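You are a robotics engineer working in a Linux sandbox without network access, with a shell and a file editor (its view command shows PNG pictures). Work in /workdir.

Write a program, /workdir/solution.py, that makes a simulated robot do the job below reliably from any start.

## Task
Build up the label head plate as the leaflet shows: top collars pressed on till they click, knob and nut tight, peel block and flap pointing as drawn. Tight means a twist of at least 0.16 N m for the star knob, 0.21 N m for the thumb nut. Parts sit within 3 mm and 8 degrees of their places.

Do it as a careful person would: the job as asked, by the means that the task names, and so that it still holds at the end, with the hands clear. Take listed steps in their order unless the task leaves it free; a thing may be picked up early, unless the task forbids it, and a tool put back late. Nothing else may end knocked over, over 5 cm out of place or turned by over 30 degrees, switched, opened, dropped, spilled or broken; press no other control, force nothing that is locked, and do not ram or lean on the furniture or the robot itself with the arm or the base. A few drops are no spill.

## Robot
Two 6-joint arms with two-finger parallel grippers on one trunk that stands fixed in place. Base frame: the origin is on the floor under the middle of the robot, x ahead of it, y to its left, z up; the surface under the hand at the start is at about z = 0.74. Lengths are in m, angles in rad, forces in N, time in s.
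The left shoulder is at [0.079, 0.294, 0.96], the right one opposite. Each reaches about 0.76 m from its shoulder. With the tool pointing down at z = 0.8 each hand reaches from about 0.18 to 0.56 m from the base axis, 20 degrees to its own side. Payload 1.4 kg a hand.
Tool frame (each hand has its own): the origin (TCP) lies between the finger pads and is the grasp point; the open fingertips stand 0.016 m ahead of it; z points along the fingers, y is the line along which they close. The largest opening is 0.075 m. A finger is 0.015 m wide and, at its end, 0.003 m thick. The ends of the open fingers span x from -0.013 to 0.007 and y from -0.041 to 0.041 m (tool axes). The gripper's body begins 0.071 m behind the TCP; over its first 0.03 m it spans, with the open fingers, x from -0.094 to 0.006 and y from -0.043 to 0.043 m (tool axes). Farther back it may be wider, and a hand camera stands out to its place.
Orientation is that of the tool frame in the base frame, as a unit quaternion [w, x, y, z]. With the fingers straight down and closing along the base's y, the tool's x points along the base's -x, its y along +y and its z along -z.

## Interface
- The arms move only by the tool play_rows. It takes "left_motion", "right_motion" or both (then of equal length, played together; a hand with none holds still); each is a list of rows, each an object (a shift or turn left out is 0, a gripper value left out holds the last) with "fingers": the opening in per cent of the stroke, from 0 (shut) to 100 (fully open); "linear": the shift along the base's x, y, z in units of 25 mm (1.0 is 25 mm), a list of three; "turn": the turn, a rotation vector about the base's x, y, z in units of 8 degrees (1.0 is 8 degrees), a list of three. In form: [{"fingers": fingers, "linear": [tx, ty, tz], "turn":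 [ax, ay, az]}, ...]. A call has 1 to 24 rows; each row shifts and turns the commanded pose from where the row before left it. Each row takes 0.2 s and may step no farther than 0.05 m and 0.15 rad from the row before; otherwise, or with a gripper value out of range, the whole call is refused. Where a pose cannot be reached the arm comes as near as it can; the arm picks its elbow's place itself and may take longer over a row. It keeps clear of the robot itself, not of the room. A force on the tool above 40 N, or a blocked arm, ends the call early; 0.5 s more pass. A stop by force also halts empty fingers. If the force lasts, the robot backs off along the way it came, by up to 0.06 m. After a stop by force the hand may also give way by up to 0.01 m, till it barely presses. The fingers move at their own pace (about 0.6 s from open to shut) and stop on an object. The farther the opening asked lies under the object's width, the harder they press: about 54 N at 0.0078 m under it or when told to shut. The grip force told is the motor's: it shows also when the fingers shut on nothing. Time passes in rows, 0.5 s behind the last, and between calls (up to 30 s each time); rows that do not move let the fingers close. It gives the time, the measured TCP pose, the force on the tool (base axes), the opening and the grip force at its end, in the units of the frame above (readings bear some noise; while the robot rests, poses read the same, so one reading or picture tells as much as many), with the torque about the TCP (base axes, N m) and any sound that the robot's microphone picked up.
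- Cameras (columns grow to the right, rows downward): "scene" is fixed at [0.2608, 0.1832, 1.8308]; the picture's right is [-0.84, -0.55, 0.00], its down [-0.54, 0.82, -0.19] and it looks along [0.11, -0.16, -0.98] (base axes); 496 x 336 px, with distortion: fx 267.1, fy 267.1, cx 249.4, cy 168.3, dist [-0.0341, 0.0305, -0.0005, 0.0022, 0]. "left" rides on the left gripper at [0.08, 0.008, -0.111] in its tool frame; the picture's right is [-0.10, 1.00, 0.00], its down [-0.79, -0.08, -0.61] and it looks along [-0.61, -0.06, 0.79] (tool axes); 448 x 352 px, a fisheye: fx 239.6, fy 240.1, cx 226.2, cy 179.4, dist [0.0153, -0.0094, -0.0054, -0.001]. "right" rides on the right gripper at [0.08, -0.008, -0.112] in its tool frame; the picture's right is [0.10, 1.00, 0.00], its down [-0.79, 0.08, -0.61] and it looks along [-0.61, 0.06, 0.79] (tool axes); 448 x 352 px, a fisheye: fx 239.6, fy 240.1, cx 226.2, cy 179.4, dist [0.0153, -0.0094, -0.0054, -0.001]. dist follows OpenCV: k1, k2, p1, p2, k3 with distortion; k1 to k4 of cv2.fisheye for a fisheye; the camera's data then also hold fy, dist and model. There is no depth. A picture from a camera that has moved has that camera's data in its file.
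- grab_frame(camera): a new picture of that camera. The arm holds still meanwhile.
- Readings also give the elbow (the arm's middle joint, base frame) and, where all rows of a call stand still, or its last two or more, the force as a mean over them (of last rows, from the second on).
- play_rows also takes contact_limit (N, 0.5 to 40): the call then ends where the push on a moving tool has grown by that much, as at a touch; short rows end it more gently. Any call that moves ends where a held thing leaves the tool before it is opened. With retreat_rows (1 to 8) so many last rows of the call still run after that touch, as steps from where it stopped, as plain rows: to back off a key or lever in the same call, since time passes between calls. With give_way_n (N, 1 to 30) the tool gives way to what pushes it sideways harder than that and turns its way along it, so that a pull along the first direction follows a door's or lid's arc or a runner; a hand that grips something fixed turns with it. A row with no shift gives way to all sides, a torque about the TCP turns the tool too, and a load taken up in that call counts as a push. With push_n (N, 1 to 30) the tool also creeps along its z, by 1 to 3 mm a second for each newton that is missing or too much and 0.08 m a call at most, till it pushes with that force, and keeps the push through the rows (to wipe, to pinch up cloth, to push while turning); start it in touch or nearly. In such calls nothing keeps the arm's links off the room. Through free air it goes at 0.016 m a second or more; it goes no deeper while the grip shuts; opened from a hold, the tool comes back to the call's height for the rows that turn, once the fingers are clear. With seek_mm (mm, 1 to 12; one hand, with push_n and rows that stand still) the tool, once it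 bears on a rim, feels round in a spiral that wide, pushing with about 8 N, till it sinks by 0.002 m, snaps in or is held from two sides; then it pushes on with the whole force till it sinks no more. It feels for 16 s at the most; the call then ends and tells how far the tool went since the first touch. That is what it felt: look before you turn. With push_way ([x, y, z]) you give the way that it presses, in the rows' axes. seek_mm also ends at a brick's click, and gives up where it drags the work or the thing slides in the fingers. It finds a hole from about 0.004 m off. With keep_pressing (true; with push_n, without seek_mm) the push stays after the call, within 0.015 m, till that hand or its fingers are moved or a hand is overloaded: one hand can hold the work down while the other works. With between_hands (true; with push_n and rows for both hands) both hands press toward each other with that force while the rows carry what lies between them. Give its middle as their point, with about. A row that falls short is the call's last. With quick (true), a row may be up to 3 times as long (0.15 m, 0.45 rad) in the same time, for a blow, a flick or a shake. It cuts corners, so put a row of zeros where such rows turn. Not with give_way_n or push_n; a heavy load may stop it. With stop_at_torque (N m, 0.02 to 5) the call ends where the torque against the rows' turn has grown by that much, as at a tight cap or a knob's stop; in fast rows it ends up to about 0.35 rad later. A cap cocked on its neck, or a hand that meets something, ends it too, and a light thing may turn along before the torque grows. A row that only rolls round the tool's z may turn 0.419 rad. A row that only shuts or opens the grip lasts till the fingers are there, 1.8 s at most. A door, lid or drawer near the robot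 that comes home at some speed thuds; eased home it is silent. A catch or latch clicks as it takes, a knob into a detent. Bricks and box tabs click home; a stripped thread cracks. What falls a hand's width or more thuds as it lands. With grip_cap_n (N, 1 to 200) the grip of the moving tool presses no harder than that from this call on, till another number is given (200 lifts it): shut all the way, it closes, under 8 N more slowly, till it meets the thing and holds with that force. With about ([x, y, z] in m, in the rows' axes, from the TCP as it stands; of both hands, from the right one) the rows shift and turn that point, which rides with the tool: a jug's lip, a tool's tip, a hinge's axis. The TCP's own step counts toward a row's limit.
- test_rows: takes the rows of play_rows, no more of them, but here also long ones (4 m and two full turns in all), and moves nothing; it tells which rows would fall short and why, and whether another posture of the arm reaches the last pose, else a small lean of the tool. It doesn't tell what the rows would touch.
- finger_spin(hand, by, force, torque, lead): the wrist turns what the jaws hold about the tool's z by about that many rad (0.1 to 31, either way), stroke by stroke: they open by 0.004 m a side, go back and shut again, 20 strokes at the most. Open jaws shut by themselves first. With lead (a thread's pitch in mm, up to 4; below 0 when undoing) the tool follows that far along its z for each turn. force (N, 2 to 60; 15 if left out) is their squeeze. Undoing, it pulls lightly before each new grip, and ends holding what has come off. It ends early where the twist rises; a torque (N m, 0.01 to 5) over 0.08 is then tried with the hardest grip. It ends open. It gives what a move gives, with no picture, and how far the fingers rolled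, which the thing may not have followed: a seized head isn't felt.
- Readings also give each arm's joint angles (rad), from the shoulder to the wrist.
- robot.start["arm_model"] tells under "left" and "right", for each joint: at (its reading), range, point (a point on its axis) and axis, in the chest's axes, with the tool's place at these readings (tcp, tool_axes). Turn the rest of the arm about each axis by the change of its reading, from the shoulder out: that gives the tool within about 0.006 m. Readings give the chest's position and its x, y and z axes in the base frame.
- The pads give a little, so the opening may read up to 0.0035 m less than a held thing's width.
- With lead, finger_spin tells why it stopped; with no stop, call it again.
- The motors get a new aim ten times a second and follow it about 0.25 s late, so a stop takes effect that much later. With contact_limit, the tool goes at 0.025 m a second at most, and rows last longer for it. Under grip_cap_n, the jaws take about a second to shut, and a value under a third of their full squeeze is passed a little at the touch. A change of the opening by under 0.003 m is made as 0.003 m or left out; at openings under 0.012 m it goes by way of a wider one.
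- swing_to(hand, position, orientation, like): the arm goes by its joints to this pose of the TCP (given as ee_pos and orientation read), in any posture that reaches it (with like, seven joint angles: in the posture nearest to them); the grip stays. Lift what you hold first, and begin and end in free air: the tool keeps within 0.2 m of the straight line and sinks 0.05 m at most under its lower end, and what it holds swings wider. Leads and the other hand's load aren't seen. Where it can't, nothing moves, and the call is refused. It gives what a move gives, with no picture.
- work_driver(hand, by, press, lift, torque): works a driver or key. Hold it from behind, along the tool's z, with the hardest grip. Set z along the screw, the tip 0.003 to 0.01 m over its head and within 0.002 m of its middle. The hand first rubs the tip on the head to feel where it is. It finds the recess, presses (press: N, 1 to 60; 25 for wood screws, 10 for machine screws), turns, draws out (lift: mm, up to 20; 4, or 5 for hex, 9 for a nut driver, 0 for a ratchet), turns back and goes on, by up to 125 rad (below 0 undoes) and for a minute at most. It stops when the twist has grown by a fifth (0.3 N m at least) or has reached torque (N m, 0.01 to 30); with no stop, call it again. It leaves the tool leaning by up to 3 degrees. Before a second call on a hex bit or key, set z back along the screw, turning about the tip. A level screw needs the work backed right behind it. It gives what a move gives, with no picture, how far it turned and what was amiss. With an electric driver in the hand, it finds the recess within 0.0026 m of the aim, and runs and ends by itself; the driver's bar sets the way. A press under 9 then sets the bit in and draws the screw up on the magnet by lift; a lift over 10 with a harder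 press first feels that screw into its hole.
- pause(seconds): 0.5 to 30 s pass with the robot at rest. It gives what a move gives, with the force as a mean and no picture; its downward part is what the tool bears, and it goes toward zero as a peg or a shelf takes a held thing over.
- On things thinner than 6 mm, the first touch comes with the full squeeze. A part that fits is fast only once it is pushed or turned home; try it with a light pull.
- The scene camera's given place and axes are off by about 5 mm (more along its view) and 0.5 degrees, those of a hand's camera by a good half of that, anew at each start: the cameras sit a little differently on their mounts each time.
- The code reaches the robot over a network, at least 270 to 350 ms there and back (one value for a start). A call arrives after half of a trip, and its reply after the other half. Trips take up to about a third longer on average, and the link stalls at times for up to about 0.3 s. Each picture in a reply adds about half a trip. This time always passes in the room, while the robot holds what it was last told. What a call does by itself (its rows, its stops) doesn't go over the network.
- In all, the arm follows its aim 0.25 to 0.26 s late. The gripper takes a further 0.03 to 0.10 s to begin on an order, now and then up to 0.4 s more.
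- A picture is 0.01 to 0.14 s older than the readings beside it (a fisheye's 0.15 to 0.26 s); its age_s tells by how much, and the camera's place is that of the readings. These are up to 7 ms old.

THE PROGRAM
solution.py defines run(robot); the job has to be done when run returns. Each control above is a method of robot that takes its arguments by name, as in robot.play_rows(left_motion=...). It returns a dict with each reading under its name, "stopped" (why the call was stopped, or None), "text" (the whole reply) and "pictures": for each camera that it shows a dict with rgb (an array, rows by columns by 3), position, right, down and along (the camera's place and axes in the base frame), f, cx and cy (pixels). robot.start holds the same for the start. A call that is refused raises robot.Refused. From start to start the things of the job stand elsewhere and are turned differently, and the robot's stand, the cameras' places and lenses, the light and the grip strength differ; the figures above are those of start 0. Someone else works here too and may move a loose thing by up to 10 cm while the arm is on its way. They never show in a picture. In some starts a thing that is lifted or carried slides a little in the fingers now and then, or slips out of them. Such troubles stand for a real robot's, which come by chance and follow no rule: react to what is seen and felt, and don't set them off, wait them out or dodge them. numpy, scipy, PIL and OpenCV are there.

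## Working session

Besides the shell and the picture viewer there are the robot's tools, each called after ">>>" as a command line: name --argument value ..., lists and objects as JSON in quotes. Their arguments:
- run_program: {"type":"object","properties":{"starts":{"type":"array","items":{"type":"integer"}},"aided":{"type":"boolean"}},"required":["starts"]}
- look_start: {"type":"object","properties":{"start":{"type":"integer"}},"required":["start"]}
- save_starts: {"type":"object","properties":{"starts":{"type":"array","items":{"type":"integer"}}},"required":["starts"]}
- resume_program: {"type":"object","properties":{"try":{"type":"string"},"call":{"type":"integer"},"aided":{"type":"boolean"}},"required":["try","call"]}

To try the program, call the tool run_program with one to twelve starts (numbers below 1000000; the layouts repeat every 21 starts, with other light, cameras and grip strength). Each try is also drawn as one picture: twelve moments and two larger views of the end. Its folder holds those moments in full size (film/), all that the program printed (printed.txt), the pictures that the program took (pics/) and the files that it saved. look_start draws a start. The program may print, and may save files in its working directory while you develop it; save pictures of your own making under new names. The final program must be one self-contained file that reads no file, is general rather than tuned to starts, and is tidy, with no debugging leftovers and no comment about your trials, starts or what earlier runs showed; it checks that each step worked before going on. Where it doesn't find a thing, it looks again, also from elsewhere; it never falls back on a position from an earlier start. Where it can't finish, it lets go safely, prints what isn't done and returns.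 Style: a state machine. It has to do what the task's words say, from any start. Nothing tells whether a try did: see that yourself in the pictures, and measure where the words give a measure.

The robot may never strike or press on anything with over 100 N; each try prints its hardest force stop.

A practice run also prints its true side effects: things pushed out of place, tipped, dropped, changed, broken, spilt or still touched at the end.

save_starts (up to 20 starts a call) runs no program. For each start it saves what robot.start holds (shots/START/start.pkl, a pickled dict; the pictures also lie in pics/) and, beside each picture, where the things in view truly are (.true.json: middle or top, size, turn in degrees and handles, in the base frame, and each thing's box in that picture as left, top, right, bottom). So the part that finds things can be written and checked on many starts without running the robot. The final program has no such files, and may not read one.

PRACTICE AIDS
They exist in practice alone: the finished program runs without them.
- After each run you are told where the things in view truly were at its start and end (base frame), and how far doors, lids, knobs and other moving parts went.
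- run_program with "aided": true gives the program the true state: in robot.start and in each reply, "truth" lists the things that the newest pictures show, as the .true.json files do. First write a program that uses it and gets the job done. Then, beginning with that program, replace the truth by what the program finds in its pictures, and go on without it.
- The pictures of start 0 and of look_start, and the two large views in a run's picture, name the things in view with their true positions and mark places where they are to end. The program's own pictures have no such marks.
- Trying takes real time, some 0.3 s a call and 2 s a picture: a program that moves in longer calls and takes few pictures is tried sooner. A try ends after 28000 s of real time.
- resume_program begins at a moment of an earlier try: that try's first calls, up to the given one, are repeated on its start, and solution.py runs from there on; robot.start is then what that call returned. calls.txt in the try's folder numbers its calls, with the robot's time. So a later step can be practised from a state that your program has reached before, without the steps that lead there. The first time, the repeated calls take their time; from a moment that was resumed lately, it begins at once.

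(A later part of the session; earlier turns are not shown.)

```bash
cd /workdir && cat src/50_arm.py src/60_bench.py
```

```text
# ----------------------------------------------------------------------------------------------
# Arms: true poses in, rows out
# ----------------------------------------------------------------------------------------------

STROKE = 0.075
ROW_SHIFT, ROW_TURN = 0.025, 8 * DEG
SETTLING_ROWS = 5
TRUNK_FRONT = 0.17
TRAVEL_HEIGHT = TABLE + 0.13
JOINT_STIFFNESS = np.array([80.0, 80.0, 80.0, 10.0, 10.0, 10.0])
JOINT_OFFSET = np.array([0.6, 0.8, 0.8, 3.0, 3.0, 3.0]) * DEG
JOINT_PLAY = np.array([0.13, 0.1, 0.12, 0.22, 0.16, 0.16]) * DEG


def eased(course, step=0.028):
    """Poses along course(0..1), one for each row, that start and end gently."""
    samples = [course(share) for share in np.linspace(0, 1, 9)]
    twists = np.array([a.twist_to(b) for a, b in zip(samples, samples[1:])])
    rows = 8 * max(np.linalg.norm(twists[:, :3], axis=1).max() / step,
                   np.linalg.norm(twists[:, 3:], axis=1).max() / 0.085)
    shares = np.linspace(0, 1, math.ceil(rows + min(1.0, 5 * rows) + 1e-6) + 1)[1:]
    return [course(share) for share in shares ** 2 * (3 - 2 * shares)]


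def line(start, goal, step=0.028):
    twist = start.twist_to(goal)
    return eased(lambda share: start.nudged(twist * share), step)


class Arm:
    def __init__(self, robot, side, belief):
        self.robot, self.side, self.belief = robot, side, belief
        start = robot.start
        chest = Pose(np.array(start["chest axes"]).T, start["chest position"])
        self.chain = Chain(start["arm_model"][side], chest)
        self.stand = belief.new(Pose.level(np.zeros(3)), spread(14, 6, 0.3, 0))
        self.offsets = belief.new(np.zeros(6), JOINT_OFFSET)
        self.play = belief.new(np.zeros(6), JOINT_PLAY)
        self.joints = self.chain.zero
        self.inward = -np.sign(self.chain.base[1])
        self.calibrated = self.parked = self.dropped = False
        self.sounds = []
        self._read(start)
        self.aim = self.reading
        self.nominal_mount = self.reading.inverse() @ camera_pose(start["pictures"][side])
        self.mount = belief.new(self.nominal_mount, spread(3, 3, 0.3, 0.3))
        self.inputs = {self.stand, self.offsets, self.play}
        self.camera_inputs = self.inputs | {self.mount}

    def _read(self, reply):
        w, x, y, z = reply[self.side + "_orientation"]
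        self._take_reading(Pose(Rotation.from_quat([x, y, z, w]).as_matrix(), reply[self.side + "_ee_pos"]))
        self.gap, self.squeeze = reply[self.side + "_finger_gap"], reply[self.side + "_grasp_force"]
        self.moment = np.array(reply[self.side + "_moment"])
        self.sounds.append(reply.get("heard", ""))
        return reply

    def _take_reading(self, reading):
        joints, _ = self.chain.solve(reading)
        kept = np.exp(-np.maximum(np.abs(joints - self.joints) / DEG - 0.15, 0.0) / 3)
        self.play.value = self.play.value * kept
        self.belief.fade(self.play, kept, JOINT_PLAY)
        self.reading, self.joints = reading, joints

    @property
    def pose(self):
        """Where the tool truly is."""
        return self.pose_at(self.joints)

    @property
    def camera(self):
        return self.pose @ self.mount.value

    @property
    def base(self):
        return self.stand.value.apply(self.chain.base) * [1, 1, 0]

    def azimuth(self, point):
        return bearing(point - self.base)

    def radius(self, points):
        return np.linalg.norm((points - self.base)[..., :2], axis=-1)

    def pose_at(self, joints):
        return self.stand.value @ self.chain.forward(joints + self.offsets.value + self.play.value)

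    def joints_for(self, pose):
        return self.chain.solve(self.stand.value.inverse() @ pose)[0] - self.offsets.value - self.play.value

    def spare(self, pose):
        """How much farther the arm could stretch at this pose; below 0 if it cannot take it."""
        joints, stretch = self.chain.solve(self.stand.value.inverse() @ pose)
        joints -= self.offsets.value
        if stretch < 0 or self.chain.room(joints) < 3 * DEG:
            return -1.0
        reading = self.chain.forward(joints)
        clear = reading.apply(np.r_[PALM.corners, HAND_CAMERA.corners])[:, 0].min() > TRUNK_FRONT
        return min(stretch, self.chain.solve(reading)[1]) if clear else -1.0

    def reaches(self, pose):
        return self.spare(pose) > 10 * MM

    def straining(self, pose, force):
        """The pose to aim at so that the soft joints, held at `pose`, push with this force."""
        joints = self.joints_for(pose)
        tool, points, axes = self.chain.frames(joints + self.offsets.value)
        torques = (np.cross(tool.p - points, force) * axes).sum(axis=1)
        return self.pose_at(joints + torques / JOINT_STIFFNESS)

    def look(self):
        """A picture taken after the arm has come to rest."""
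        for _ in range(4):
            before = self.reading
            picture = self.robot.grab_frame(camera=self.side)["pictures"][self.side]
            self._take_reading(camera_pose(picture) @ self.nominal_mount.inverse())
            if np.linalg.norm(self.reading.p - before.p) < 0.45 * MM:
                break
        return View(self, picture)

    def call(self, control, **arguments):
        """Tells whether the control ran to its end: nothing stopped it and no row fell short."""
        reply = self._read(getattr(self.robot, control)(**arguments))
        self.aim, self.dropped = self.reading, "left the tool" in (reply["stopped"] or "")
        return not reply["stopped"] and "out of reach" not in reply["text"]

    def play_twists(self, twists, gap=None, **options):
        rows = []
        for twist in twists:
            count = 1 + int(max(np.linalg.norm(twist[:3]) / 0.048, np.linalg.norm(twist[3:]) / 0.145))
            rows += [{"linear": (twist[:3] / count / ROW_SHIFT).tolist(),
                      "turn": (twist[3:] / count / ROW_TURN).tolist()} for _ in range(count)]
        if gap is not None:
            rows[0]["fingers"] = float(np.clip(100 * gap / STROKE, 0, 100))
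        return all(self.call("play_rows", **{self.side + "_motion": rows[first:first + 24]}, **options)
                   for first in range(0, len(rows), 24))

    def follow(self, poses, gap=None, heed=0.6, **options):
        """One row to each of the true poses. The next move makes up for the share `heed` of the miss."""
        aims = [self.aim] + [self.chain.forward(self.chain.limited(self.joints_for(pose))) for pose in poses]
        done = self.play_twists([a.twist_to(b) for a, b in zip(aims, aims[1:])], gap, **options)
        if done:
            self.aim = aims[-1].nudged(aims[-1].twist_to(self.reading) * heed)
        return done

    @property
    def target(self):
        """The true pose from which the next rows start."""
        return self.pose_at(self.chain.solve(self.aim)[0])

    def arc(self, start, goal):
        """A way by the joints that never sinks under the straight one."""
        first, last = self.joints_for(start), self.joints_for(goal)

        def course(share):
            pose = self.pose_at(first + (last - first) * share)
            return pose.raised(max(0.0, start.p[2] + (goal.p[2] - start.p[2]) * share - pose.p[2]))

        return eased(course)

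    def slide(self, goal, step=0.028, gap=None, **options):
        return self.follow(line(self.target, goal, step) + [goal] * SETTLING_ROWS, gap, **options)

    def travel(self, goal, gap=None):
        """Straight up, across, and down to the goal; after a stop once more, by way of a place farther out."""
        self.parked = False
        for detour in (0.0, 0.04):
            start = self.target
            lifted, above = (pose.raised(max(0.0, TRAVEL_HEIGHT - pose.p[2])) for pose in (start, goal))
            lifted = lifted.shifted([detour, 0, 0])
            way = line(start, lifted) + self.arc(lifted, above) + line(above, goal)
            if self.follow(way + [goal] * SETTLING_ROWS, gap) or self.dropped:
                break

    def park(self):
        if not self.parked:
            heading = -self.inward * 65 * DEG
            self.travel(Pose.tool(self.base + 0.28 * direction(heading) + UP * (TABLE + 0.21), heading))
            self.parked = True

    def relax(self):
        """Stops pushing: aims at where the tool is."""
        if np.linalg.norm(self.target.twist_to(self.pose) / [1, 1, 1, 6, 6, 6]) > 6 * MM:
            self.follow(line(self.target, self.pose, 0.02), heed=0.0)

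    def set_gap(self, gap):
        return self.follow([self.target] * 2, gap, heed=0.0)


# ----------------------------------------------------------------------------------------------
# The bench: where everything is
# ----------------------------------------------------------------------------------------------

SWEET_RAY = np.array([0.0, -0.305, 0.952])
STRAY_RATING = 0.55
PLATE_SLACK, NUDGE = spread(8, 0, 0, 3), spread(3, 0.5, 0, 6)
SLIPS = [np.array([4 * MM, 0.3 * MM, 5 * MM, 0, 0, 0]), np.array([4 * MM, 0.3 * MM, 5 * MM, 0, 10 * DEG, 4 * DEG])]


class TableMap:
    """Where bare table has been seen."""

    PITCH, CORNER, CELLS = 5 * MM, np.array([0.05, -0.85]), (160, 340)

    def __init__(self):
        self.bare = np.zeros(self.CELLS, bool)
        cells = np.moveaxis(np.indices(self.CELLS), 0, -1).reshape(-1, 2)
        self.points = at_height(self.CORNER + cells * self.PITCH, TABLE)

    def add(self, view):
        near = np.flatnonzero(np.linalg.norm((self.points - view.camera.p)[:, :2], axis=1) < 0.33)
        points = view.camera.local(self.points[near])
        self.bare.flat[near] |= view.shows(points, margin=4 * MM) & is_table(view.sample(view.project(points)))

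    def under(self, plate):
        return (np.abs(plate.local(self.points)[:, :2]) < PLATE.corners.max(axis=0)[:2]).all(axis=1).reshape(self.CELLS)

    def clearances(self, plate):
        """Each cell's signed distance from the table's edge and from what stands there, but for the plate."""
        self.bare |= self.under(plate)
        taken = cv2.morphologyEx(np.uint8(~self.bare), cv2.MORPH_OPEN, np.ones((5, 5), np.uint8))
        outside, inside = (cv2.distanceTransform(cells, cv2.DIST_L2, 5) for cells in (1 - taken, taken))
        return (outside - inside) * self.PITCH

    def read(self, grid, points):
        cells = np.clip(np.round((points[..., :2] - self.CORNER) / self.PITCH), 0, np.subtract(self.CELLS, 1))
        return grid[cells[..., 0].astype(int), cells[..., 1].astype(int)]


class Bench:
    def __init__(self, robot):
        self.belief = Belief()
        self.arms = [Arm(robot, side, self.belief) for side in ("right", "left")]
        self.plate = Thing(PLATE, self.belief)
        self.parts = [Thing(step.shape, self.belief) for step in LEAFLET]
        self.map = TableMap()

    def loose(self, shape=None):
        return [part for part in self.parts if part.found and not part.parent and shape in (None, part.shape)]

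    @staticmethod
    def stands(part):
        """Whether a loose part is upright on the table, a tray or the plate."""
        return part.pose.lean < TIPPED and np.abs(part.pose.p[2] - [TABLE, TRAY_FLOOR, PLATE_TOP]).min() < 2 * MM

    def others(self, thing):
        """The things that may hide this one or be in the way near it."""
        return [other for other in (self.plate, *self.parts) if other.found and other is not thing
                and (PLATE in (thing.shape, other.shape) or np.linalg.norm(other.pose.p - thing.pose.p) < 0.16)]

    def use(self, arm):
        """Gives the arm the room to itself."""
        for other in self.arms:
            if other is not arm:
                other.park()

    def viewpoint(self, arm, point, distance, roll, tilt):
        """A pose from which the camera sees the point well above the fingers, or as nearly so as it can."""
        heading, ray = arm.azimuth(point), arm.mount.value.R @ SWEET_RAY
        for short in np.arange(0.0, 0.3, 0.03):
            aim = point + direction(heading) * short * np.sign(0.42 - arm.radius(point))
            for lean in (tilt, *np.array([0, 10, -10, 20, 30]) * DEG):
                tool = Pose.tool(np.zeros(3), heading + roll, lean)
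                tool = tool.shifted(aim - tool.apply(arm.mount.value.p + ray * distance))
                tool = tool.raised(max(0.0, TRAVEL_HEIGHT - tool.p[2]))
                if arm.reaches(tool):
                    return tool
        return None

    def look_at(self, arm, point, distance=0.3, roll=0.0, tilt=0.0):
        """Takes a picture of the point, if there is a viewpoint, and learns from the plate in it."""
        pose = self.viewpoint(arm, point, distance, roll, tilt)
        if pose is None:
            return None
        self.use(arm)
        arm.travel(pose, None if any(part.parent is arm for part in self.parts) else STROKE)
        return self.observe(arm, self.plate)

    def observe(self, arm, *things):
        """Takes a picture and follows the given things in it. The plate is only sought if it is among them."""
        view = arm.look()
        view.seen = {self.plate: self.follow_plate(view, self.plate in things)}
        view.seen.update({thing: self.follow_part(view, thing) for thing in things if thing is not self.plate})
        return view

    def follow_plate(self, view, seek):
        """Whether the plate was seen; None if too little of it should show to tell."""
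        plate, arm, others = self.plate, view.arm, self.others(self.plate)
        if plate.found and arm.calibrated:
            fit = fit_thing(view, plate, others)
            if fit.expected < 35:
                return None
            if fit.good and fit.surprise < 4.5:
                fit.fuse_into(plate)
                return True
            if not seek:
                return False
            fit = fit_thing(view, plate, others, PLATE_SLACK)
            if fit.good and fit.count > 55:
                plate.loosen(PLATE_SLACK)
                fit.fuse_into(plate)
                return True
        fit = sight_plate(view, [], plate.pose.yaw if plate.found else None)
        if not fit:
            return False
        if arm.calibrated or not plate.found:
            seen = view.camera @ fit.pose
            plate.put(Pose.level([*seen.p[:2], PLATE_TOP], seen.yaw), spread(50, 0.5, 0.1, 20))
        fit.fuse_into(plate)
        arm.calibrated = True
        return True

    def follow_part(self, view, part):
        """Whether the part was seen where it is believed to be; None if too little of it should show."""
        others, held = self.others(part), isinstance(part.parent, Arm)
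        fit, slack = fit_thing(view, part, others), np.zeros(6)
        if fit.share < 0.25 or fit.count < 12:
            return None
        for wider in SLIPS if held else [NUDGE]:
            if fit.quality < 0.8 or fit.surprise > 4:
                moved = fit_thing(view, part, others, wider)
                margin = -0.05 if fit.surprise > 4 else 0.25 if held and not slack.any() else 0.15
                if moved.plausible and moved.quality > fit.quality + margin:
                    fit, slack = moved, wider
        if fit.plausible:
            part.loosen(slack)
            fit.fuse_into(part)
        return fit.plausible

    def sits(self, view, part, step):
        """Whether the picture shows the part at the place of the step, all the way down."""
        seated, others = part.variable.value, self.others(part)
        turns = np.arange(0, part.shape.period, 12 * DEG) if step.any_yaw and part.shape.period else [0.0]

        def fit_turned(turn):
            part.put(seated @ Pose.level(np.zeros(3), turn), spread(0.3, 4, 0, 4 * bool(part.shape.period)), self.plate)
            return fit_thing(view, part, others)

        fit = fit_turned(max(turns, key=lambda turn: fit_turned(turn).quality))
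        shown = fit.plausible and fit.share > 0.4
        if shown:
            fit.fuse_into(part)
        miss = seated.twist_to(part.variable.value)
        part.put(Pose.level(seated.p, part.variable.value.yaw), np.zeros(6), self.plate)
        return shown and abs(miss[2]) < 3 * MM and (step.any_yaw or abs(miss[5]) < 8 * DEG)

    def on_plate(self, points):
        return PLATE.prisms[0].distance(self.plate.pose.local(points) * [1, 1, 0] - UP * MM) < 0

    def floor_at(self, view, shape, pose):
        """The height of what a part at this place lies on."""
        if self.on_plate(pose.apply(shape.middle)):
            return PLATE_TOP
        around = view.camera.local(at_height(pose.apply(1.4 * shape.surface[::3] - 0.4 * shape.middle), TRAY_FLOOR))
        return TABLE if is_table(view.sample(view.project(around))).mean() > 0.4 else TRAY_FLOOR

    def take_stock(self, view, centre, radius):
        """Learns which loose parts stand around the centre, and forgets those that are gone."""
        self.map.add(view)
        camera = view.camera
        fits = [fit for fit in sight_parts(view, self.floor_at, centre, radius)
                if min(arm.radius((camera @ fit.pose).p) for arm in self.arms) < 0.68
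                and not any(overlap(fit.shape, camera @ fit.pose, part.shape, part.pose)
                            for part in self.parts if part.found and (part.parent or not self.stands(part)))]
        for part in self.loose():
            if any(overlap(fit.shape, camera @ fit.pose, part.shape, part.pose) for fit in fits):
                part.found = False
            elif np.linalg.norm((part.pose.p - centre)[:2]) < radius:
                fit = fit_thing(view, part, self.others(part), spread(2, 1, 0, 3))
                part.found = fit.share < 0.7 or fit.plausible
        for fit in fits:
            seen = camera @ fit.pose
            spare = [part for part in self.parts if part.shape is fit.shape and not part.found]
            if spare:
                floor = self.floor_at(view, fit.shape, seen)
                spare[0].put(Pose.level([*seen.p[:2], floor], seen.yaw),
                             spread(10, 0.4, 0.1, 10 if fit.shape.period else 0))
                if view.joints is view.arm.joints:
                    fit.fuse_into(spare[0])
                else:
                    spare[0].constrain(spare[0].pose, spread(3, 1, 1, 3))

    def strays(self, views, shape, centre, radius, hints=()):
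        """Ratings and poses, the best first, of what may be a part of this shape that is not accounted for."""
        known = [thing for thing in (self.plate, *self.parts) if thing.found]

        def unclaimed(pose):
            core = pose.apply(shape.middle + 0.5 * (shape.surface[::3] - shape.middle))
            inside = [solid.distance(thing.pose.local(core)) < 0 for thing in known for solid in thing.shape.solids]
            return np.any(inside, axis=0).mean() < 0.3

        guesses = [(0, pose) for pose in hints]
        for first, view in enumerate(views[:2]):
            guesses += [(first, pose) for pose in suspects(view, self.floor_at, shape, centre, radius) if unclaimed(pose)]
        strays = []
        for first, guess in guesses:
            near = [thing for thing in known if thing is self.plate or np.linalg.norm(thing.pose.p - guess.p) < 0.1]
            rating, pose = fit_across(views[first:] + views[:first], shape, guess, near)
            lift = (shape.underside(pose) - self.floor_at(views[0], shape, pose)) / MM
            rating -= np.interp(lift, [-10, -5, -2, 3, 8, 55, 60], [0.5, 0.25, 0, 0, 0.15, 0.15, 1])
            if rating > STRAY_RATING and unclaimed(pose):
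                strays.append((rating, pose))
        return sorted(strays, key=lambda item: -item[0])

    def look_around(self, point, distance, turn, tilt):
        """Pictures of the point from three sides."""
        arm = min(self.arms, key=lambda arm: arm.radius(point))
        return [view for roll in (0, 62, -62) if (view := self.look_at(arm, point, distance, (roll + turn) * DEG, tilt))]

    def recover(self, step, point, turn):
        """Looks for the step's part around the point: from above for its place, then aslant for its attitude."""
        shape = step.shape
        part = next((part for part in self.parts if part.shape is shape and not part.found), None)
        views = self.look_around(point, 0.22, turn, 0.0) if part else []
        on_post = [self.plate.pose @ step.on_plate(height, yaw) for yaw in step.yaws[step.yaws <= shape.period]
                   for height in np.arange(step.seat, step.entries[0], 7 * MM)]
        strays = views and self.strays(views, shape, point, 0.13, on_post)
        if not strays:
            return False
        spot = strays[0][1].apply(shape.middle)
        closer = self.look_around(spot, 0.25, turn, 30 * DEG)
        pose = (self.strays(closer + views, shape, spot, 0.03, [pose for _, pose in strays[:4]]) or strays)[0][1]
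        if shape.reversible and pose.lean > math.pi / 2:
            pose = pose @ Pose(rotation([math.pi, 0, 0]), UP * shape.height)
        floor = self.floor_at(views[0], shape, pose)
        if pose.lean < TIPPED and pose.p[2] < floor + 4 * MM:
            part.put(Pose.level([*pose.p[:2], floor], pose.yaw), spread(3, 0.4, 0.1, 3))
        else:
            part.put(pose if pose.lean > TIPPED else Pose.level(pose.p, pose.yaw), spread(2, 2, 3, 3))
        return True

    def ground(self, point):
        """Points on the table, the plate and the trays around the point, but not where the fingers go."""
        away = np.linalg.norm((self.map.points - point)[:, :2], axis=1)
        near = (away > 55 * MM) & (away < 0.19)
        points, bare = self.map.points[near], self.map.clearances(self.plate.pose).ravel()[near] > 0
        return np.c_[points[:, :2], np.where(self.on_plate(points), PLATE_TOP, np.where(bare, TABLE, TRAY_RIM))]

    def obstacles(self, point, without=None):
        """Points on the things that rise above this point nearby."""
        things = [thing for thing in (self.plate, *self.parts)
                  if thing.found and thing is not without and not isinstance(thing.parent, Arm)]
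        points = np.vstack([thing.pose.apply(thing.shape.surface) for thing in things])
        return points[(np.linalg.norm((points - point)[:, :2], axis=1) < 0.17) & (points[:, 2] > point[2] + 2 * MM)]
```

```bash
cd /workdir && cat src/70_plan.py src/80_skills.py
```

```text
# ----------------------------------------------------------------------------------------------
# Planning: grasps, placings, and where to pull the plate
# ----------------------------------------------------------------------------------------------

PICK_ROOM, RELEASE_ROOM, TIGHT_ROOM = 22 * MM, 12 * MM, 8 * MM
APPROACH = 55 * MM
TILTS = np.array([0, 8, 16, 22, 28, 33, 38]) * DEG
RIGHTING_TILTS = np.arange(-36, 49, 6) * DEG
EASY_REACH = 0.44
HANDLES = np.array([*((*post, 30) for post in POSTS), (*PIN, 15)]) * MM
GYRATION = 0.1


def crowding(tool, gap, obstacles):
    """The cost of the hand's nearness to other things; infinite if it would touch them."""
    solids = hand_solids(tool, gap) + [(HAND_CAMERA, tool)]
    room = min(solid.distance(pose.local(obstacles)).min(initial=1.0) for solid, pose in solids)
    return math.inf if room < 2 * MM else max(0.0, 2 - room / (5 * MM))


def rim_cost(table_map, clearances, tool, opening):
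    """The cost of a fingertip near a tray's rim; infinite if the fingers would close on the rim."""
    if tool.apply(FINGER)[:, 2].min() > TRAY_RIM:
        return 0.0
    tips = tool.apply([PAD + [0, side * (opening / 2 + 2 * MM), 0] for side in (-1, 1)])
    inner, outer = np.sort(table_map.read(clearances, tips))
    if inner < 0 and outer > -8 * MM and outer - inner > 12 * MM:
        return math.inf
    return 2.0 * (inner < 8 * MM and outer > -12 * MM)


def swing_of(arm, tool):
    """How far the hand is turned from the arm's plane, counter-clockwise."""
    return wrap(bearing(tool.R[:, 1]) - math.pi / 2 - arm.azimuth(tool.p))


def awkwardness(arm, tool):
    return (swing_of(arm, tool) / (60 * DEG)) ** 2 + angle_between(tool.R[:, 2], -UP) / (15 * DEG)


def overreach(arm, low, high):
    """The cost of working with a nearly straight arm, whose force readings and aim are poor."""
    spare = min(arm.spare(low), arm.spare(high))
    return math.inf if spare < 0 else max(0.0, 2 - spare / (16 * MM)) ** 2


class Grasp:
    """One way for an arm to take a part: the heading is relative to the part, if that is oblong."""

    def __init__(self, arm, part, grip, heading, tilt, room):
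        self.arm, self.part, self.grip, self.heading, self.tilt = arm, part, grip, heading, tilt
        self.origin = part.pose
        self.opening = min(STROKE, grip.width + room)

    def tool_at(self, pose):
        shape = self.part.shape
        tool = grip_at(pose.apply(self.grip.point), self.heading + pose.yaw * shape.oblong, self.tilt)
        return tool.raised(max(0.0, shape.underside(pose) + self.grip.clearance - tool.apply(FINGER)[:, 2].min()))

    @property
    def tool(self):
        return self.tool_at(self.part.pose)


def hand_side(shape, hold):
    """Where the hand is in the frame of a part that it holds; for an oblong part, across its length."""
    return unit(-hold.R[2] * [not shape.oblong, 1, 1] + [0, 1e-3, 0])


def grasps(bench, part, pose, cramped=False):
    """The grasps that are in reach and clear with the part at this pose, with their costs, cheapest first.
    A tipped part is best taken from the side of its top."""
    shape, tipped, options = part.shape, pose.lean > TIPPED, []
    point = at_height(pose.apply([shape.middle]), shape.underside(pose))[0]
    obstacles, grips = bench.obstacles(point, part), {0: GRIPS[shape]}
    if tipped:
        obstacles = np.r_[obstacles, bench.ground(point)]
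        grips = {skew: tipped_grip(shape, pose, skew) for skew in (range(-75, 91, 15) if cramped else [0])}
    for arm, (skew, grip) in itertools.product(bench.arms, grips.items()):
        headings = grip.headings
        if headings is None:
            headings = arm.azimuth(point) + np.arange(-90, 91, 15) * DEG
        if arm.calibrated and arm.radius(point) < 0.7 and grip.width + TIGHT_ROOM < STROKE:
            options += [(abs(skew) / 5, Grasp(arm, part, grip, heading, tilt, TIGHT_ROOM if cramped else PICK_ROOM))
                        for heading in headings for tilt in (RIGHTING_TILTS if tipped else TILTS)]
    rated, clearances = [], bench.map.clearances(bench.plate.pose)
    for cost, grasp in options:
        tool = grasp.tool_at(pose)
        cost += overreach(grasp.arm, tool, tool.raised(APPROACH)) / 2
        if cost < math.inf:
            cost += awkwardness(grasp.arm, tool) + crowding(tool, grasp.opening, obstacles)
            cost += rim_cost(bench.map, clearances, tool, grasp.opening)
            upper = hand_side(shape, tool.inverse() @ pose)[2]
            cost += max(0.0, math.acos(abs(upper) if shape.reversible else upper) - 40 * DEG) / (3 * DEG)
            rated.append((cost, grasp))
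    rated = sorted((item for item in rated if item[0] < math.inf), key=lambda item: item[0])
    return rated if rated or cramped else grasps(bench, part, pose, True)


def best_placing(bench, arm, part, hold, step):
    """The cost and the yaw of the best way to fit the part, held as `hold` in the tool's frame."""
    plate = bench.plate.pose
    obstacles = bench.obstacles(plate.apply(step.place + UP * step.seat), part)
    tools = [(plate @ step.on_plate(step.rest, yaw) @ hold.inverse(), yaw) for yaw in step.yaws]
    best = math.inf, None
    for cost, tool, yaw in sorted(((awkwardness(arm, tool), tool, yaw) for tool, yaw in tools), key=lambda item: item[0]):
        if cost < best[0]:
            cost += 1.5 * overreach(arm, tool, tool.raised(hover_height(step) - step.rest))
        if cost < best[0]:
            cost += crowding(tool, GRIPS[part.shape].width + RELEASE_ROOM, obstacles)
            best = min(best, (cost, yaw), key=lambda item: item[0])
    return best


def hover_height(step):
    return max(step.entries[0] + 20 * MM, 70 * MM)


def best_grasp(bench, part, pose, step, shunned=()):
    """The cost of the best grasp with which the part goes straight to its place, and that grasp."""
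    best = math.inf, None
    for cost, grasp in grasps(bench, part, pose):
        cost += 1.5 * sum(abs(wrap(grasp.heading - heading, math.pi)) < 25 * DEG for heading in shunned)
        if cost < best[0] and grasp.arm.radius(bench.plate.pose.apply(step.place)) < 0.62:
            cost += best_placing(bench, grasp.arm, part, grasp.tool_at(pose).inverse() @ pose, step)[0]
            best = min(best, (cost, grasp), key=lambda item: item[0])
    return best


def free_points(bench, arm, part, step):
    """Points on the bare table with room for the part, the handiest for this arm and the step first."""
    points = bench.map.points.reshape(*TableMap.CELLS, 3)[::5, ::5].reshape(-1, 3)
    room = np.minimum(bench.map.read(bench.map.clearances(bench.plate.pose), points),
                      PLATE.prisms[0].distance(at_height(bench.plate.pose.local(points), -MM)))
    for other in bench.loose():
        room = np.minimum(room, np.linalg.norm(points - other.pose.apply(other.shape.middle), axis=1) - other.shape.radius)
    goal = bench.plate.pose.apply(step.place)
    fitter = min(bench.arms, key=lambda each: each.radius(goal))
    points = points[(room > np.linalg.norm(part.shape.corners - part.shape.middle, axis=1).max() + 20 * MM)
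                    & (points[:, 0] > 0.24) & (arm.radius(points) < 0.56) & (fitter.radius(points) < 0.56)]
    cost = np.abs(fitter.radius(points) - 0.36) + np.abs(arm.radius(points) - 0.4) + 0.2 * np.linalg.norm(points - goal, axis=1)
    return points[np.argsort(cost)][:90:3]


def withdrawn(tool):
    """The pose in which a hand that lies on its side has drawn its lower finger from under a part."""
    return tool.shifted(-55 * MM * tool.R[2, 1] * tool.R[:, 1] * [1, 1, 0])


def resting_pose(bench, arm, part, step, gap, tipped):
    """A pose on the bare table at which the arm can leave the held part, as upright as the hand allows."""
    shape, hold = part.shape, part.variable.value
    side = hand_side(shape, hold)
    axis, away = unit(np.cross(side, UP)), angle_between(side, UP)
    leans = np.arange(0, away + DEG, 4 * DEG)
    if shape.reversible and side[2] < 0:
        leans = np.arange(math.pi, away - DEG, -4 * DEG)
    spots = [(point, np.r_[bench.obstacles(point), bench.ground(point)]) for point in free_points(bench, arm, part, step)]
    for lean, (point, obstacles) in itertools.product(leans[np.abs(away - leans) < 62 * DEG], spots):
        rated = []
        for yaw in np.arange(0, 360, 30) * DEG:
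            pose = shape.lying(rotation(UP * yaw) @ rotation(axis * lean), point)
            tool = pose @ hold.inverse()
            lift = max(0.0, TABLE - tool.apply(FINGER + [0, gap / 2, 0])[:, 2].min(),
                       TABLE - tool.apply((FINGER + [0, gap / 2, 0]) * [1, -1, 1])[:, 2].min())
            pose, tool = pose.raised(lift), tool.raised(lift)
            if overreach(arm, tool, tool.raised(APPROACH)) < 2:
                nearness = max(crowding(each, gap + RELEASE_ROOM, obstacles) for each in (tool, withdrawn(tool)))
                rated.append((awkwardness(arm, tool) / 2 + nearness, pose))
        rated = sorted((item for item in rated if item[0] < math.inf), key=lambda item: item[0])
        rated = [(cost + best_grasp(bench, part, shape.lying(rotation(UP * pose.yaw), point), step)[0], pose)
                 for cost, pose in rated[:None if shape.oblong else 1]]
        cost, pose = min(rated, key=lambda item: item[0], default=(math.inf, None))
        if pose and (tipped or cost < math.inf):
            return pose
    return None


def placed(states, points):
    """Points of the plate's frame on the table, for plate states (x, y, yaw) of any batch shape."""
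    turn = np.exp(1j * states[..., 2:])
    flat = states[..., :1] + 1j * states[..., 1:2] + turn * (points[:, 0] + 1j * points[:, 1])
    return np.stack([flat.real, flat.imag, np.zeros(flat.shape)], axis=-1)


def pulled(states, handle, shifts):
    """The plate's states after its handle is shifted a little; friction makes its middle trail behind."""
    before = placed(states, handle[None])[..., 0, :2]
    lever = before - states[..., :2]
    turn = (lever[..., 0] * shifts[..., 1] - lever[..., 1] * shifts[..., 0]) / (GYRATION ** 2 + handle @ handle)
    turned = np.concatenate([np.zeros(shifts.shape), (states[..., 2] + turn)[..., None]], axis=-1)
    turned[..., :2] = before + shifts - placed(turned, handle[None])[..., 0, :2]
    return turned


def toil(bench, steps, states):
    """How hard the steps are with the plate in each of these states."""
    total = 0.0
    for step in steps:
        places = placed(states, (step.place + GRIPS[step.shape].point * (not step.any_yaw))[None])[..., 0, :]
        parts = bench.loose(step.shape)
        strict = step.twist or step.shape in (PEEL_BLOCK, FLAP)
        costs = []
        for arm in bench.arms:
            stretch = np.maximum(arm.radius(places) - EASY_REACH + 0.02 * bool(step.twist), 0.0)
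            fetching = np.mean([np.clip(15 * (arm.radius(part.pose.p) - 0.53), 0, 2) for part in parts] or [0])
            costs.append(stretch * (100 if strict else 6) + np.maximum(stretch - 0.09, 0.0) * 100 + fetching)
        total = total + np.min(costs, axis=0) + 100 * np.maximum((0.3 if strict else 0.28) - places[..., 0], 0.0)
    return total


def plate_state(bench):
    return np.array([*bench.plate.pose.p[:2], bench.plate.pose.yaw])


class Leeway:
    """The room that the plate has on the table."""

    OUTLINE = np.r_[PLATE.prisms[0].rim[::5], PLATE.prisms[0].top]

    def __init__(self, bench):
        self.map, self.grid = bench.map, bench.map.clearances(bench.plate.pose)
        for part in bench.loose():
            away = np.linalg.norm((self.map.points - part.pose.p)[:, :2], axis=1) - part.shape.radius
            self.grid = np.minimum(self.grid, away.reshape(TableMap.CELLS))
        self.at_first = self.map.read(self.grid, placed(plate_state(bench), self.OUTLINE))

    def room(self, states):
        """The least clearance in each state; a point that is tight from the first only counts if it gets tighter."""
        room = self.map.read(self.grid, placed(states, self.OUTLINE))
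        return np.where(room < self.at_first - 4 * MM, room, np.inf).min(axis=-1)


def best_pull(bench, steps, last):
    """The arm, handle and shift of a pull that is worth its while, alone or with one more after it; or None."""
    start, leeway = plate_state(bench)[None], Leeway(bench)
    handles = HANDLES if any(step.shape is PEEL_BLOCK for step in steps) else HANDLES[:len(POSTS)]
    ways = np.array([direction(angle)[:2] for angle in np.arange(0, 360, 15) * DEG]) * 0.015

    def pulls(states):
        """All clear straight pulls from the states: origin, arm, handle, shift, effort and the new state."""
        for (side, arm), (number, handle) in itertools.product(enumerate(bench.arms), enumerate(handles[:, :2])):
            now, shifts = np.repeat(states, len(ways), axis=0), np.tile(ways, (len(states), 1))
            origins, room = np.repeat(np.arange(len(states)), len(ways)), np.full(len(now), 30 * MM)
            for count in range(1, 25):
                grip = placed(now, handle[None])[:, 0]
                now = pulled(now, handle, shifts)
                room = np.minimum(room, leeway.room(now))
                clear = (room > 7 * MM) & (arm.radius(grip) < 0.56) & (grip[:, 0] > 0.26)
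                now, shifts, origins, room = now[clear], shifts[clear], origins[clear], room[clear]
                if count % 2 == 0:
                    effort = 1 + 0.03 * count + (30 * MM - room) / (15 * MM)
                    yield np.c_[origins, np.full((len(now), 2), [side, number]), shifts * count, effort, now]

    first = np.vstack(list(pulls(start)))
    if not len(first):
        return None
    costs = first[:, 5] + toil(bench, steps, first[:, 6:])
    first, costs = first[np.argsort(first[:, 5])], costs[np.argsort(first[:, 5])]
    _, distinct = np.unique(np.round(first[:, 6:] / [0.025, 0.025, 0.15]), axis=0, return_index=True)
    second = np.vstack(list(pulls(first[distinct, 6:])))
    origins = distinct[second[:, 0].astype(int)]
    if not last:
        np.minimum.at(costs, origins, first[origins, 5] + 0.5 + second[:, 5] + toil(bench, steps, second[:, 6:]))
    if costs.min() > toil(bench, steps, start)[0] - 0.5:
        return None
    _, side, number, *shift = first[costs.argmin(), :5]
    return bench.arms[int(side)], handles[int(number)], np.array([*shift, 0.0])


# ----------------------------------------------------------------------------------------------
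# Skills
# ----------------------------------------------------------------------------------------------

DRAG_FORCE, DRAG_GAIN = 8.0, 0.13 / MM
POST_OPENING = 55 * MM
ENTERED = 3.5 * MM
WIDTH_LEEWAY = 3.5 * MM
LEAST_SQUEEZE = 10.0
SEATED_TWIST = 0.2
FIRM_TWIST = 0.5


def drag_plate(bench, arm, handle, shift):
    """Takes the plate by a post and slides it, stretch by stretch, for as long as its way looks clear."""
    plate, leeway = bench.plate, Leeway(bench)

    def least_tilt(point):
        return next((tilt for tilt in TILTS for tool in [grip_at(point, arm.azimuth(point), tilt)]
                     if overreach(arm, tool, tool.raised(APPROACH)) < 1), TILTS[-1])

    def tool_at(share):
        point = origin + shift * share
        return grip_at(point, arm.azimuth(point), np.interp(share, [0, 1], tilts))

    def state_with_post_at(point):
        state, step = plate_state(bench), (point - plate.pose.apply(handle))[:2] / 10
        for _ in range(10):
            state = pulled(state, handle[:2], step)
        return state

    origin = plate.pose.apply(handle)
    tilts = [least_tilt(origin), least_tilt(origin + shift)]
    bench.use(arm)
    arm.travel(tool_at(0).raised(APPROACH), POST_OPENING)
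    if not bench.observe(arm, plate).seen[plate] or np.linalg.norm(plate.pose.apply(handle) - origin) > 10 * MM:
        return
    origin = plate.pose.apply(handle)
    arm.slide(tool_at(0), 0.015)
    arm.set_gap(0.0)
    force = unit(shift) * DRAG_FORCE
    for share in [*np.linspace(0, 1, 1 + math.ceil(np.linalg.norm(shift) / 0.05))[1:], 1, 1]:
        goal = origin + shift * share
        if arm.gap < 4 * MM or leeway.room(state_with_post_at(goal)) < 0:
            break
        arm.slide(arm.straining(tool_at(share), force), 0.012, heed=0.0)
        state = state_with_post_at(arm.pose.apply(PAD))
        plate.put(Pose.level([*state[:2], PLATE_TOP], state[2]), spread(5, 0.5, 0.1, 4))
        bench.observe(arm, plate)
        miss = (goal - arm.pose.apply(PAD)) * [1, 1, 0]
        force += miss * DRAG_GAIN
        if (share == 1 and miss @ unit(shift) < 6 * MM) or np.linalg.norm(force) > 2.5 * DRAG_FORCE:
            break
    arm.relax()
    arm.set_gap(POST_OPENING)
    arm.slide(arm.pose.raised(APPROACH), 0.015)
    plate.loosen(spread(4, 0, 0, 2))


class Hold:
    """A part in an arm's fingers, on its way to the place of a step."""

    def __init__(self, bench, grasp, step):
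        self.bench, self.arm, self.part, self.grip, self.step = bench, grasp.arm, grasp.part, grasp.grip, step
        self.tipped, self.width = grasp.origin.lean > TIPPED, grasp.grip.width
        self.yaw = 0.0
        self.attempts = 0

    @property
    def firm(self):
        return abs(self.arm.gap - self.width) < WIDTH_LEEWAY and self.arm.squeeze > LEAST_SQUEEZE

    @property
    def height(self):
        """How high the part's underside is over the plate."""
        return self.bench.plate.pose.local(self.part.pose.apply(self.grip.point * [1, 1, 0]))[2]

    def tool_for(self, pose):
        return pose @ self.part.variable.value.inverse()

    def tool(self, height, turn=0.0):
        """The tool's pose that has the part upright at this height over its place."""
        return self.tool_for(self.bench.plate.pose @ self.step.on_plate(height, self.yaw + turn))

    def close(self):
        """Shuts the fingers, which centre the part between them; tells whether they hold it."""
        self.arm.set_gap(0.0)
        if self.tipped and self.arm.gap > 5 * MM:
            self.width = self.arm.gap
        if self.firm:
            self.part.attach(self.arm)
            self.part.loosen(np.array([0.5 * MM, 3 * MM, 0.5 * MM, 1 * DEG, 0.7 * DEG, 1 * DEG]))
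            held = self.part.variable.value
            self.part.constrain(held.shifted(held.apply(self.grip.point) * [0, -1, 0]),
                                np.array([np.inf, 0.3 * MM, np.inf, np.inf, np.inf, np.inf]))
        return self.firm

    def adopt_post(self):
        """Whether the part is on its post already; if so, it keeps its turn as far as the step allows."""
        step, pose = self.step, self.bench.plate.pose.inverse() @ self.part.pose
        self.yaw = min(step.yaws, key=lambda yaw: abs(wrap(yaw - pose.yaw)))
        return (not self.tipped and np.linalg.norm((pose.p - step.place)[:2]) < 4 * MM
                and self.height < step.entries[0] - ENTERED and abs(wrap(self.yaw - pose.yaw)) < 20 * DEG)

    def open(self):
        self.arm.relax()
        self.arm.set_gap(self.width + RELEASE_ROOM)

    def look(self):
        """Follows the part and the plate; tells whether the plate is where it is believed to be."""
        return self.bench.observe(self.arm, self.bench.plate, self.part).seen[self.bench.plate] is not False

    def hover(self, height, aside):
        """Brings the part to rest over its place, in two ever shorter moves."""
        for above, pace in ((9 * MM, 0.006), (5 * MM, 0.002)):
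            self.arm.slide(self.tool(height + above).shifted(aside), pace, heed=0.5)
            self.look()

    def wriggle(self, start, end, radius, push, aside=0.0):
        """Lowers the part in small circles, so that it finds its post, and ends with the given push."""
        heights = np.r_[np.arange(start, end, -0.6 * MM), np.full(round(1.5 * push), end)]
        forces = np.interp(range(len(heights)), [0.4 * len(heights), 0.8 * len(heights)], [0.0, push])
        poses = []
        for row, (height, force) in enumerate(zip(heights, forces)):
            swing = radius * min(1.0, (len(heights) - 1 - row) / 2)
            turn = swing * self.step.rocking * math.sin(0.86 * row)
            pose = self.tool(height, turn).shifted(aside + direction(1.26 * row) * swing)
            poses.append(self.arm.straining(pose, -UP * force))
        self.arm.follow(poses + poses[-1:] * SETTLING_ROWS, heed=0.0)

    def touches(self, height):
        """Takes in that the part's underside bears on something at this height."""
        def on_plate():
            return self.bench.plate.pose.inverse() @ self.part.pose

        self.bench.belief.fuse(on_plate, self.part.inputs | self.bench.plate.inputs,
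                               on_plate().raised(height - self.height), np.diag([0, 0, (1.0 * MM) ** -2, 0, 0, 0]))

    def press(self):
        """Pushes the part down ever harder; tells whether it clicked."""
        arm, tool, heard = self.arm, self.tool(self.step.seat), len(self.arm.sounds)
        for force in (8, 16, 21, 26, 30, 34):
            if not arm.slide(arm.straining(tool, -UP * force), 0.012, heed=0.0) or "snap" in arm.sounds[heard:]:
                break
        arm.relax()
        return "snap" in arm.sounds[heard:]

    def free_turn(self, way):
        """How far the hand can turn the part about its post, counter-clockwise for a way of 1."""
        obstacles = self.bench.obstacles(self.tool(self.step.seat).p - UP * 10 * MM, self.part)
        for turn in np.arange(10, 200, 10) * DEG:
            tool = self.tool(self.step.rest, way * turn)
            if (abs(swing_of(self.arm, tool)) > 95 * DEG or not self.arm.reaches(tool)
                    or crowding(tool, self.width + RELEASE_ROOM, obstacles) == math.inf):
                return turn - 10 * DEG
        return turn

    def screw(self, height, angle):
        """Turns the part clockwise down its thread until the twist rises; gives the angle that it went."""
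        arm, before = self.arm, self.arm.pose
        way = eased(lambda share: self.tool(height - MM - share * angle / math.tau * THREAD_PITCH, -share * angle))
        arm.follow(way + way[-1:] * 2, heed=0.0, stop_at_torque=0.35)
        went = angle / 2 + wrap(-bearing((arm.pose.R @ before.R.T)[:, 0]) - angle / 2)
        self.yaw -= went
        return went

    def resists_pull(self):
        """Whether the part stays down under a light pull."""
        start, before = self.arm.pose, self.height
        self.arm.slide(start.raised(15 * MM), 0.006, heed=0.0)
        stays = self.height < before + 6 * MM
        if stays:
            self.arm.slide(start, 0.006, heed=0.0)
        return stays

    def tighten(self):
        """Twists on in small steps, till the twist is firm or grows no more; gives the greatest twist."""
        arm, twists = self.arm, [abs(self.arm.moment[2])]
        while max(twists) < FIRM_TWIST and (len(twists) < 5 or twists[-1] > max(twists[:-3]) + 0.03):
            arm.follow([arm.target.nudged(np.r_[0, 0, 0, -2 * DEG * UP])] * 3, heed=0.0)
            twists.append(abs(arm.moment[2]))
            self.yaw -= 2 * DEG
        return max(twists)
```

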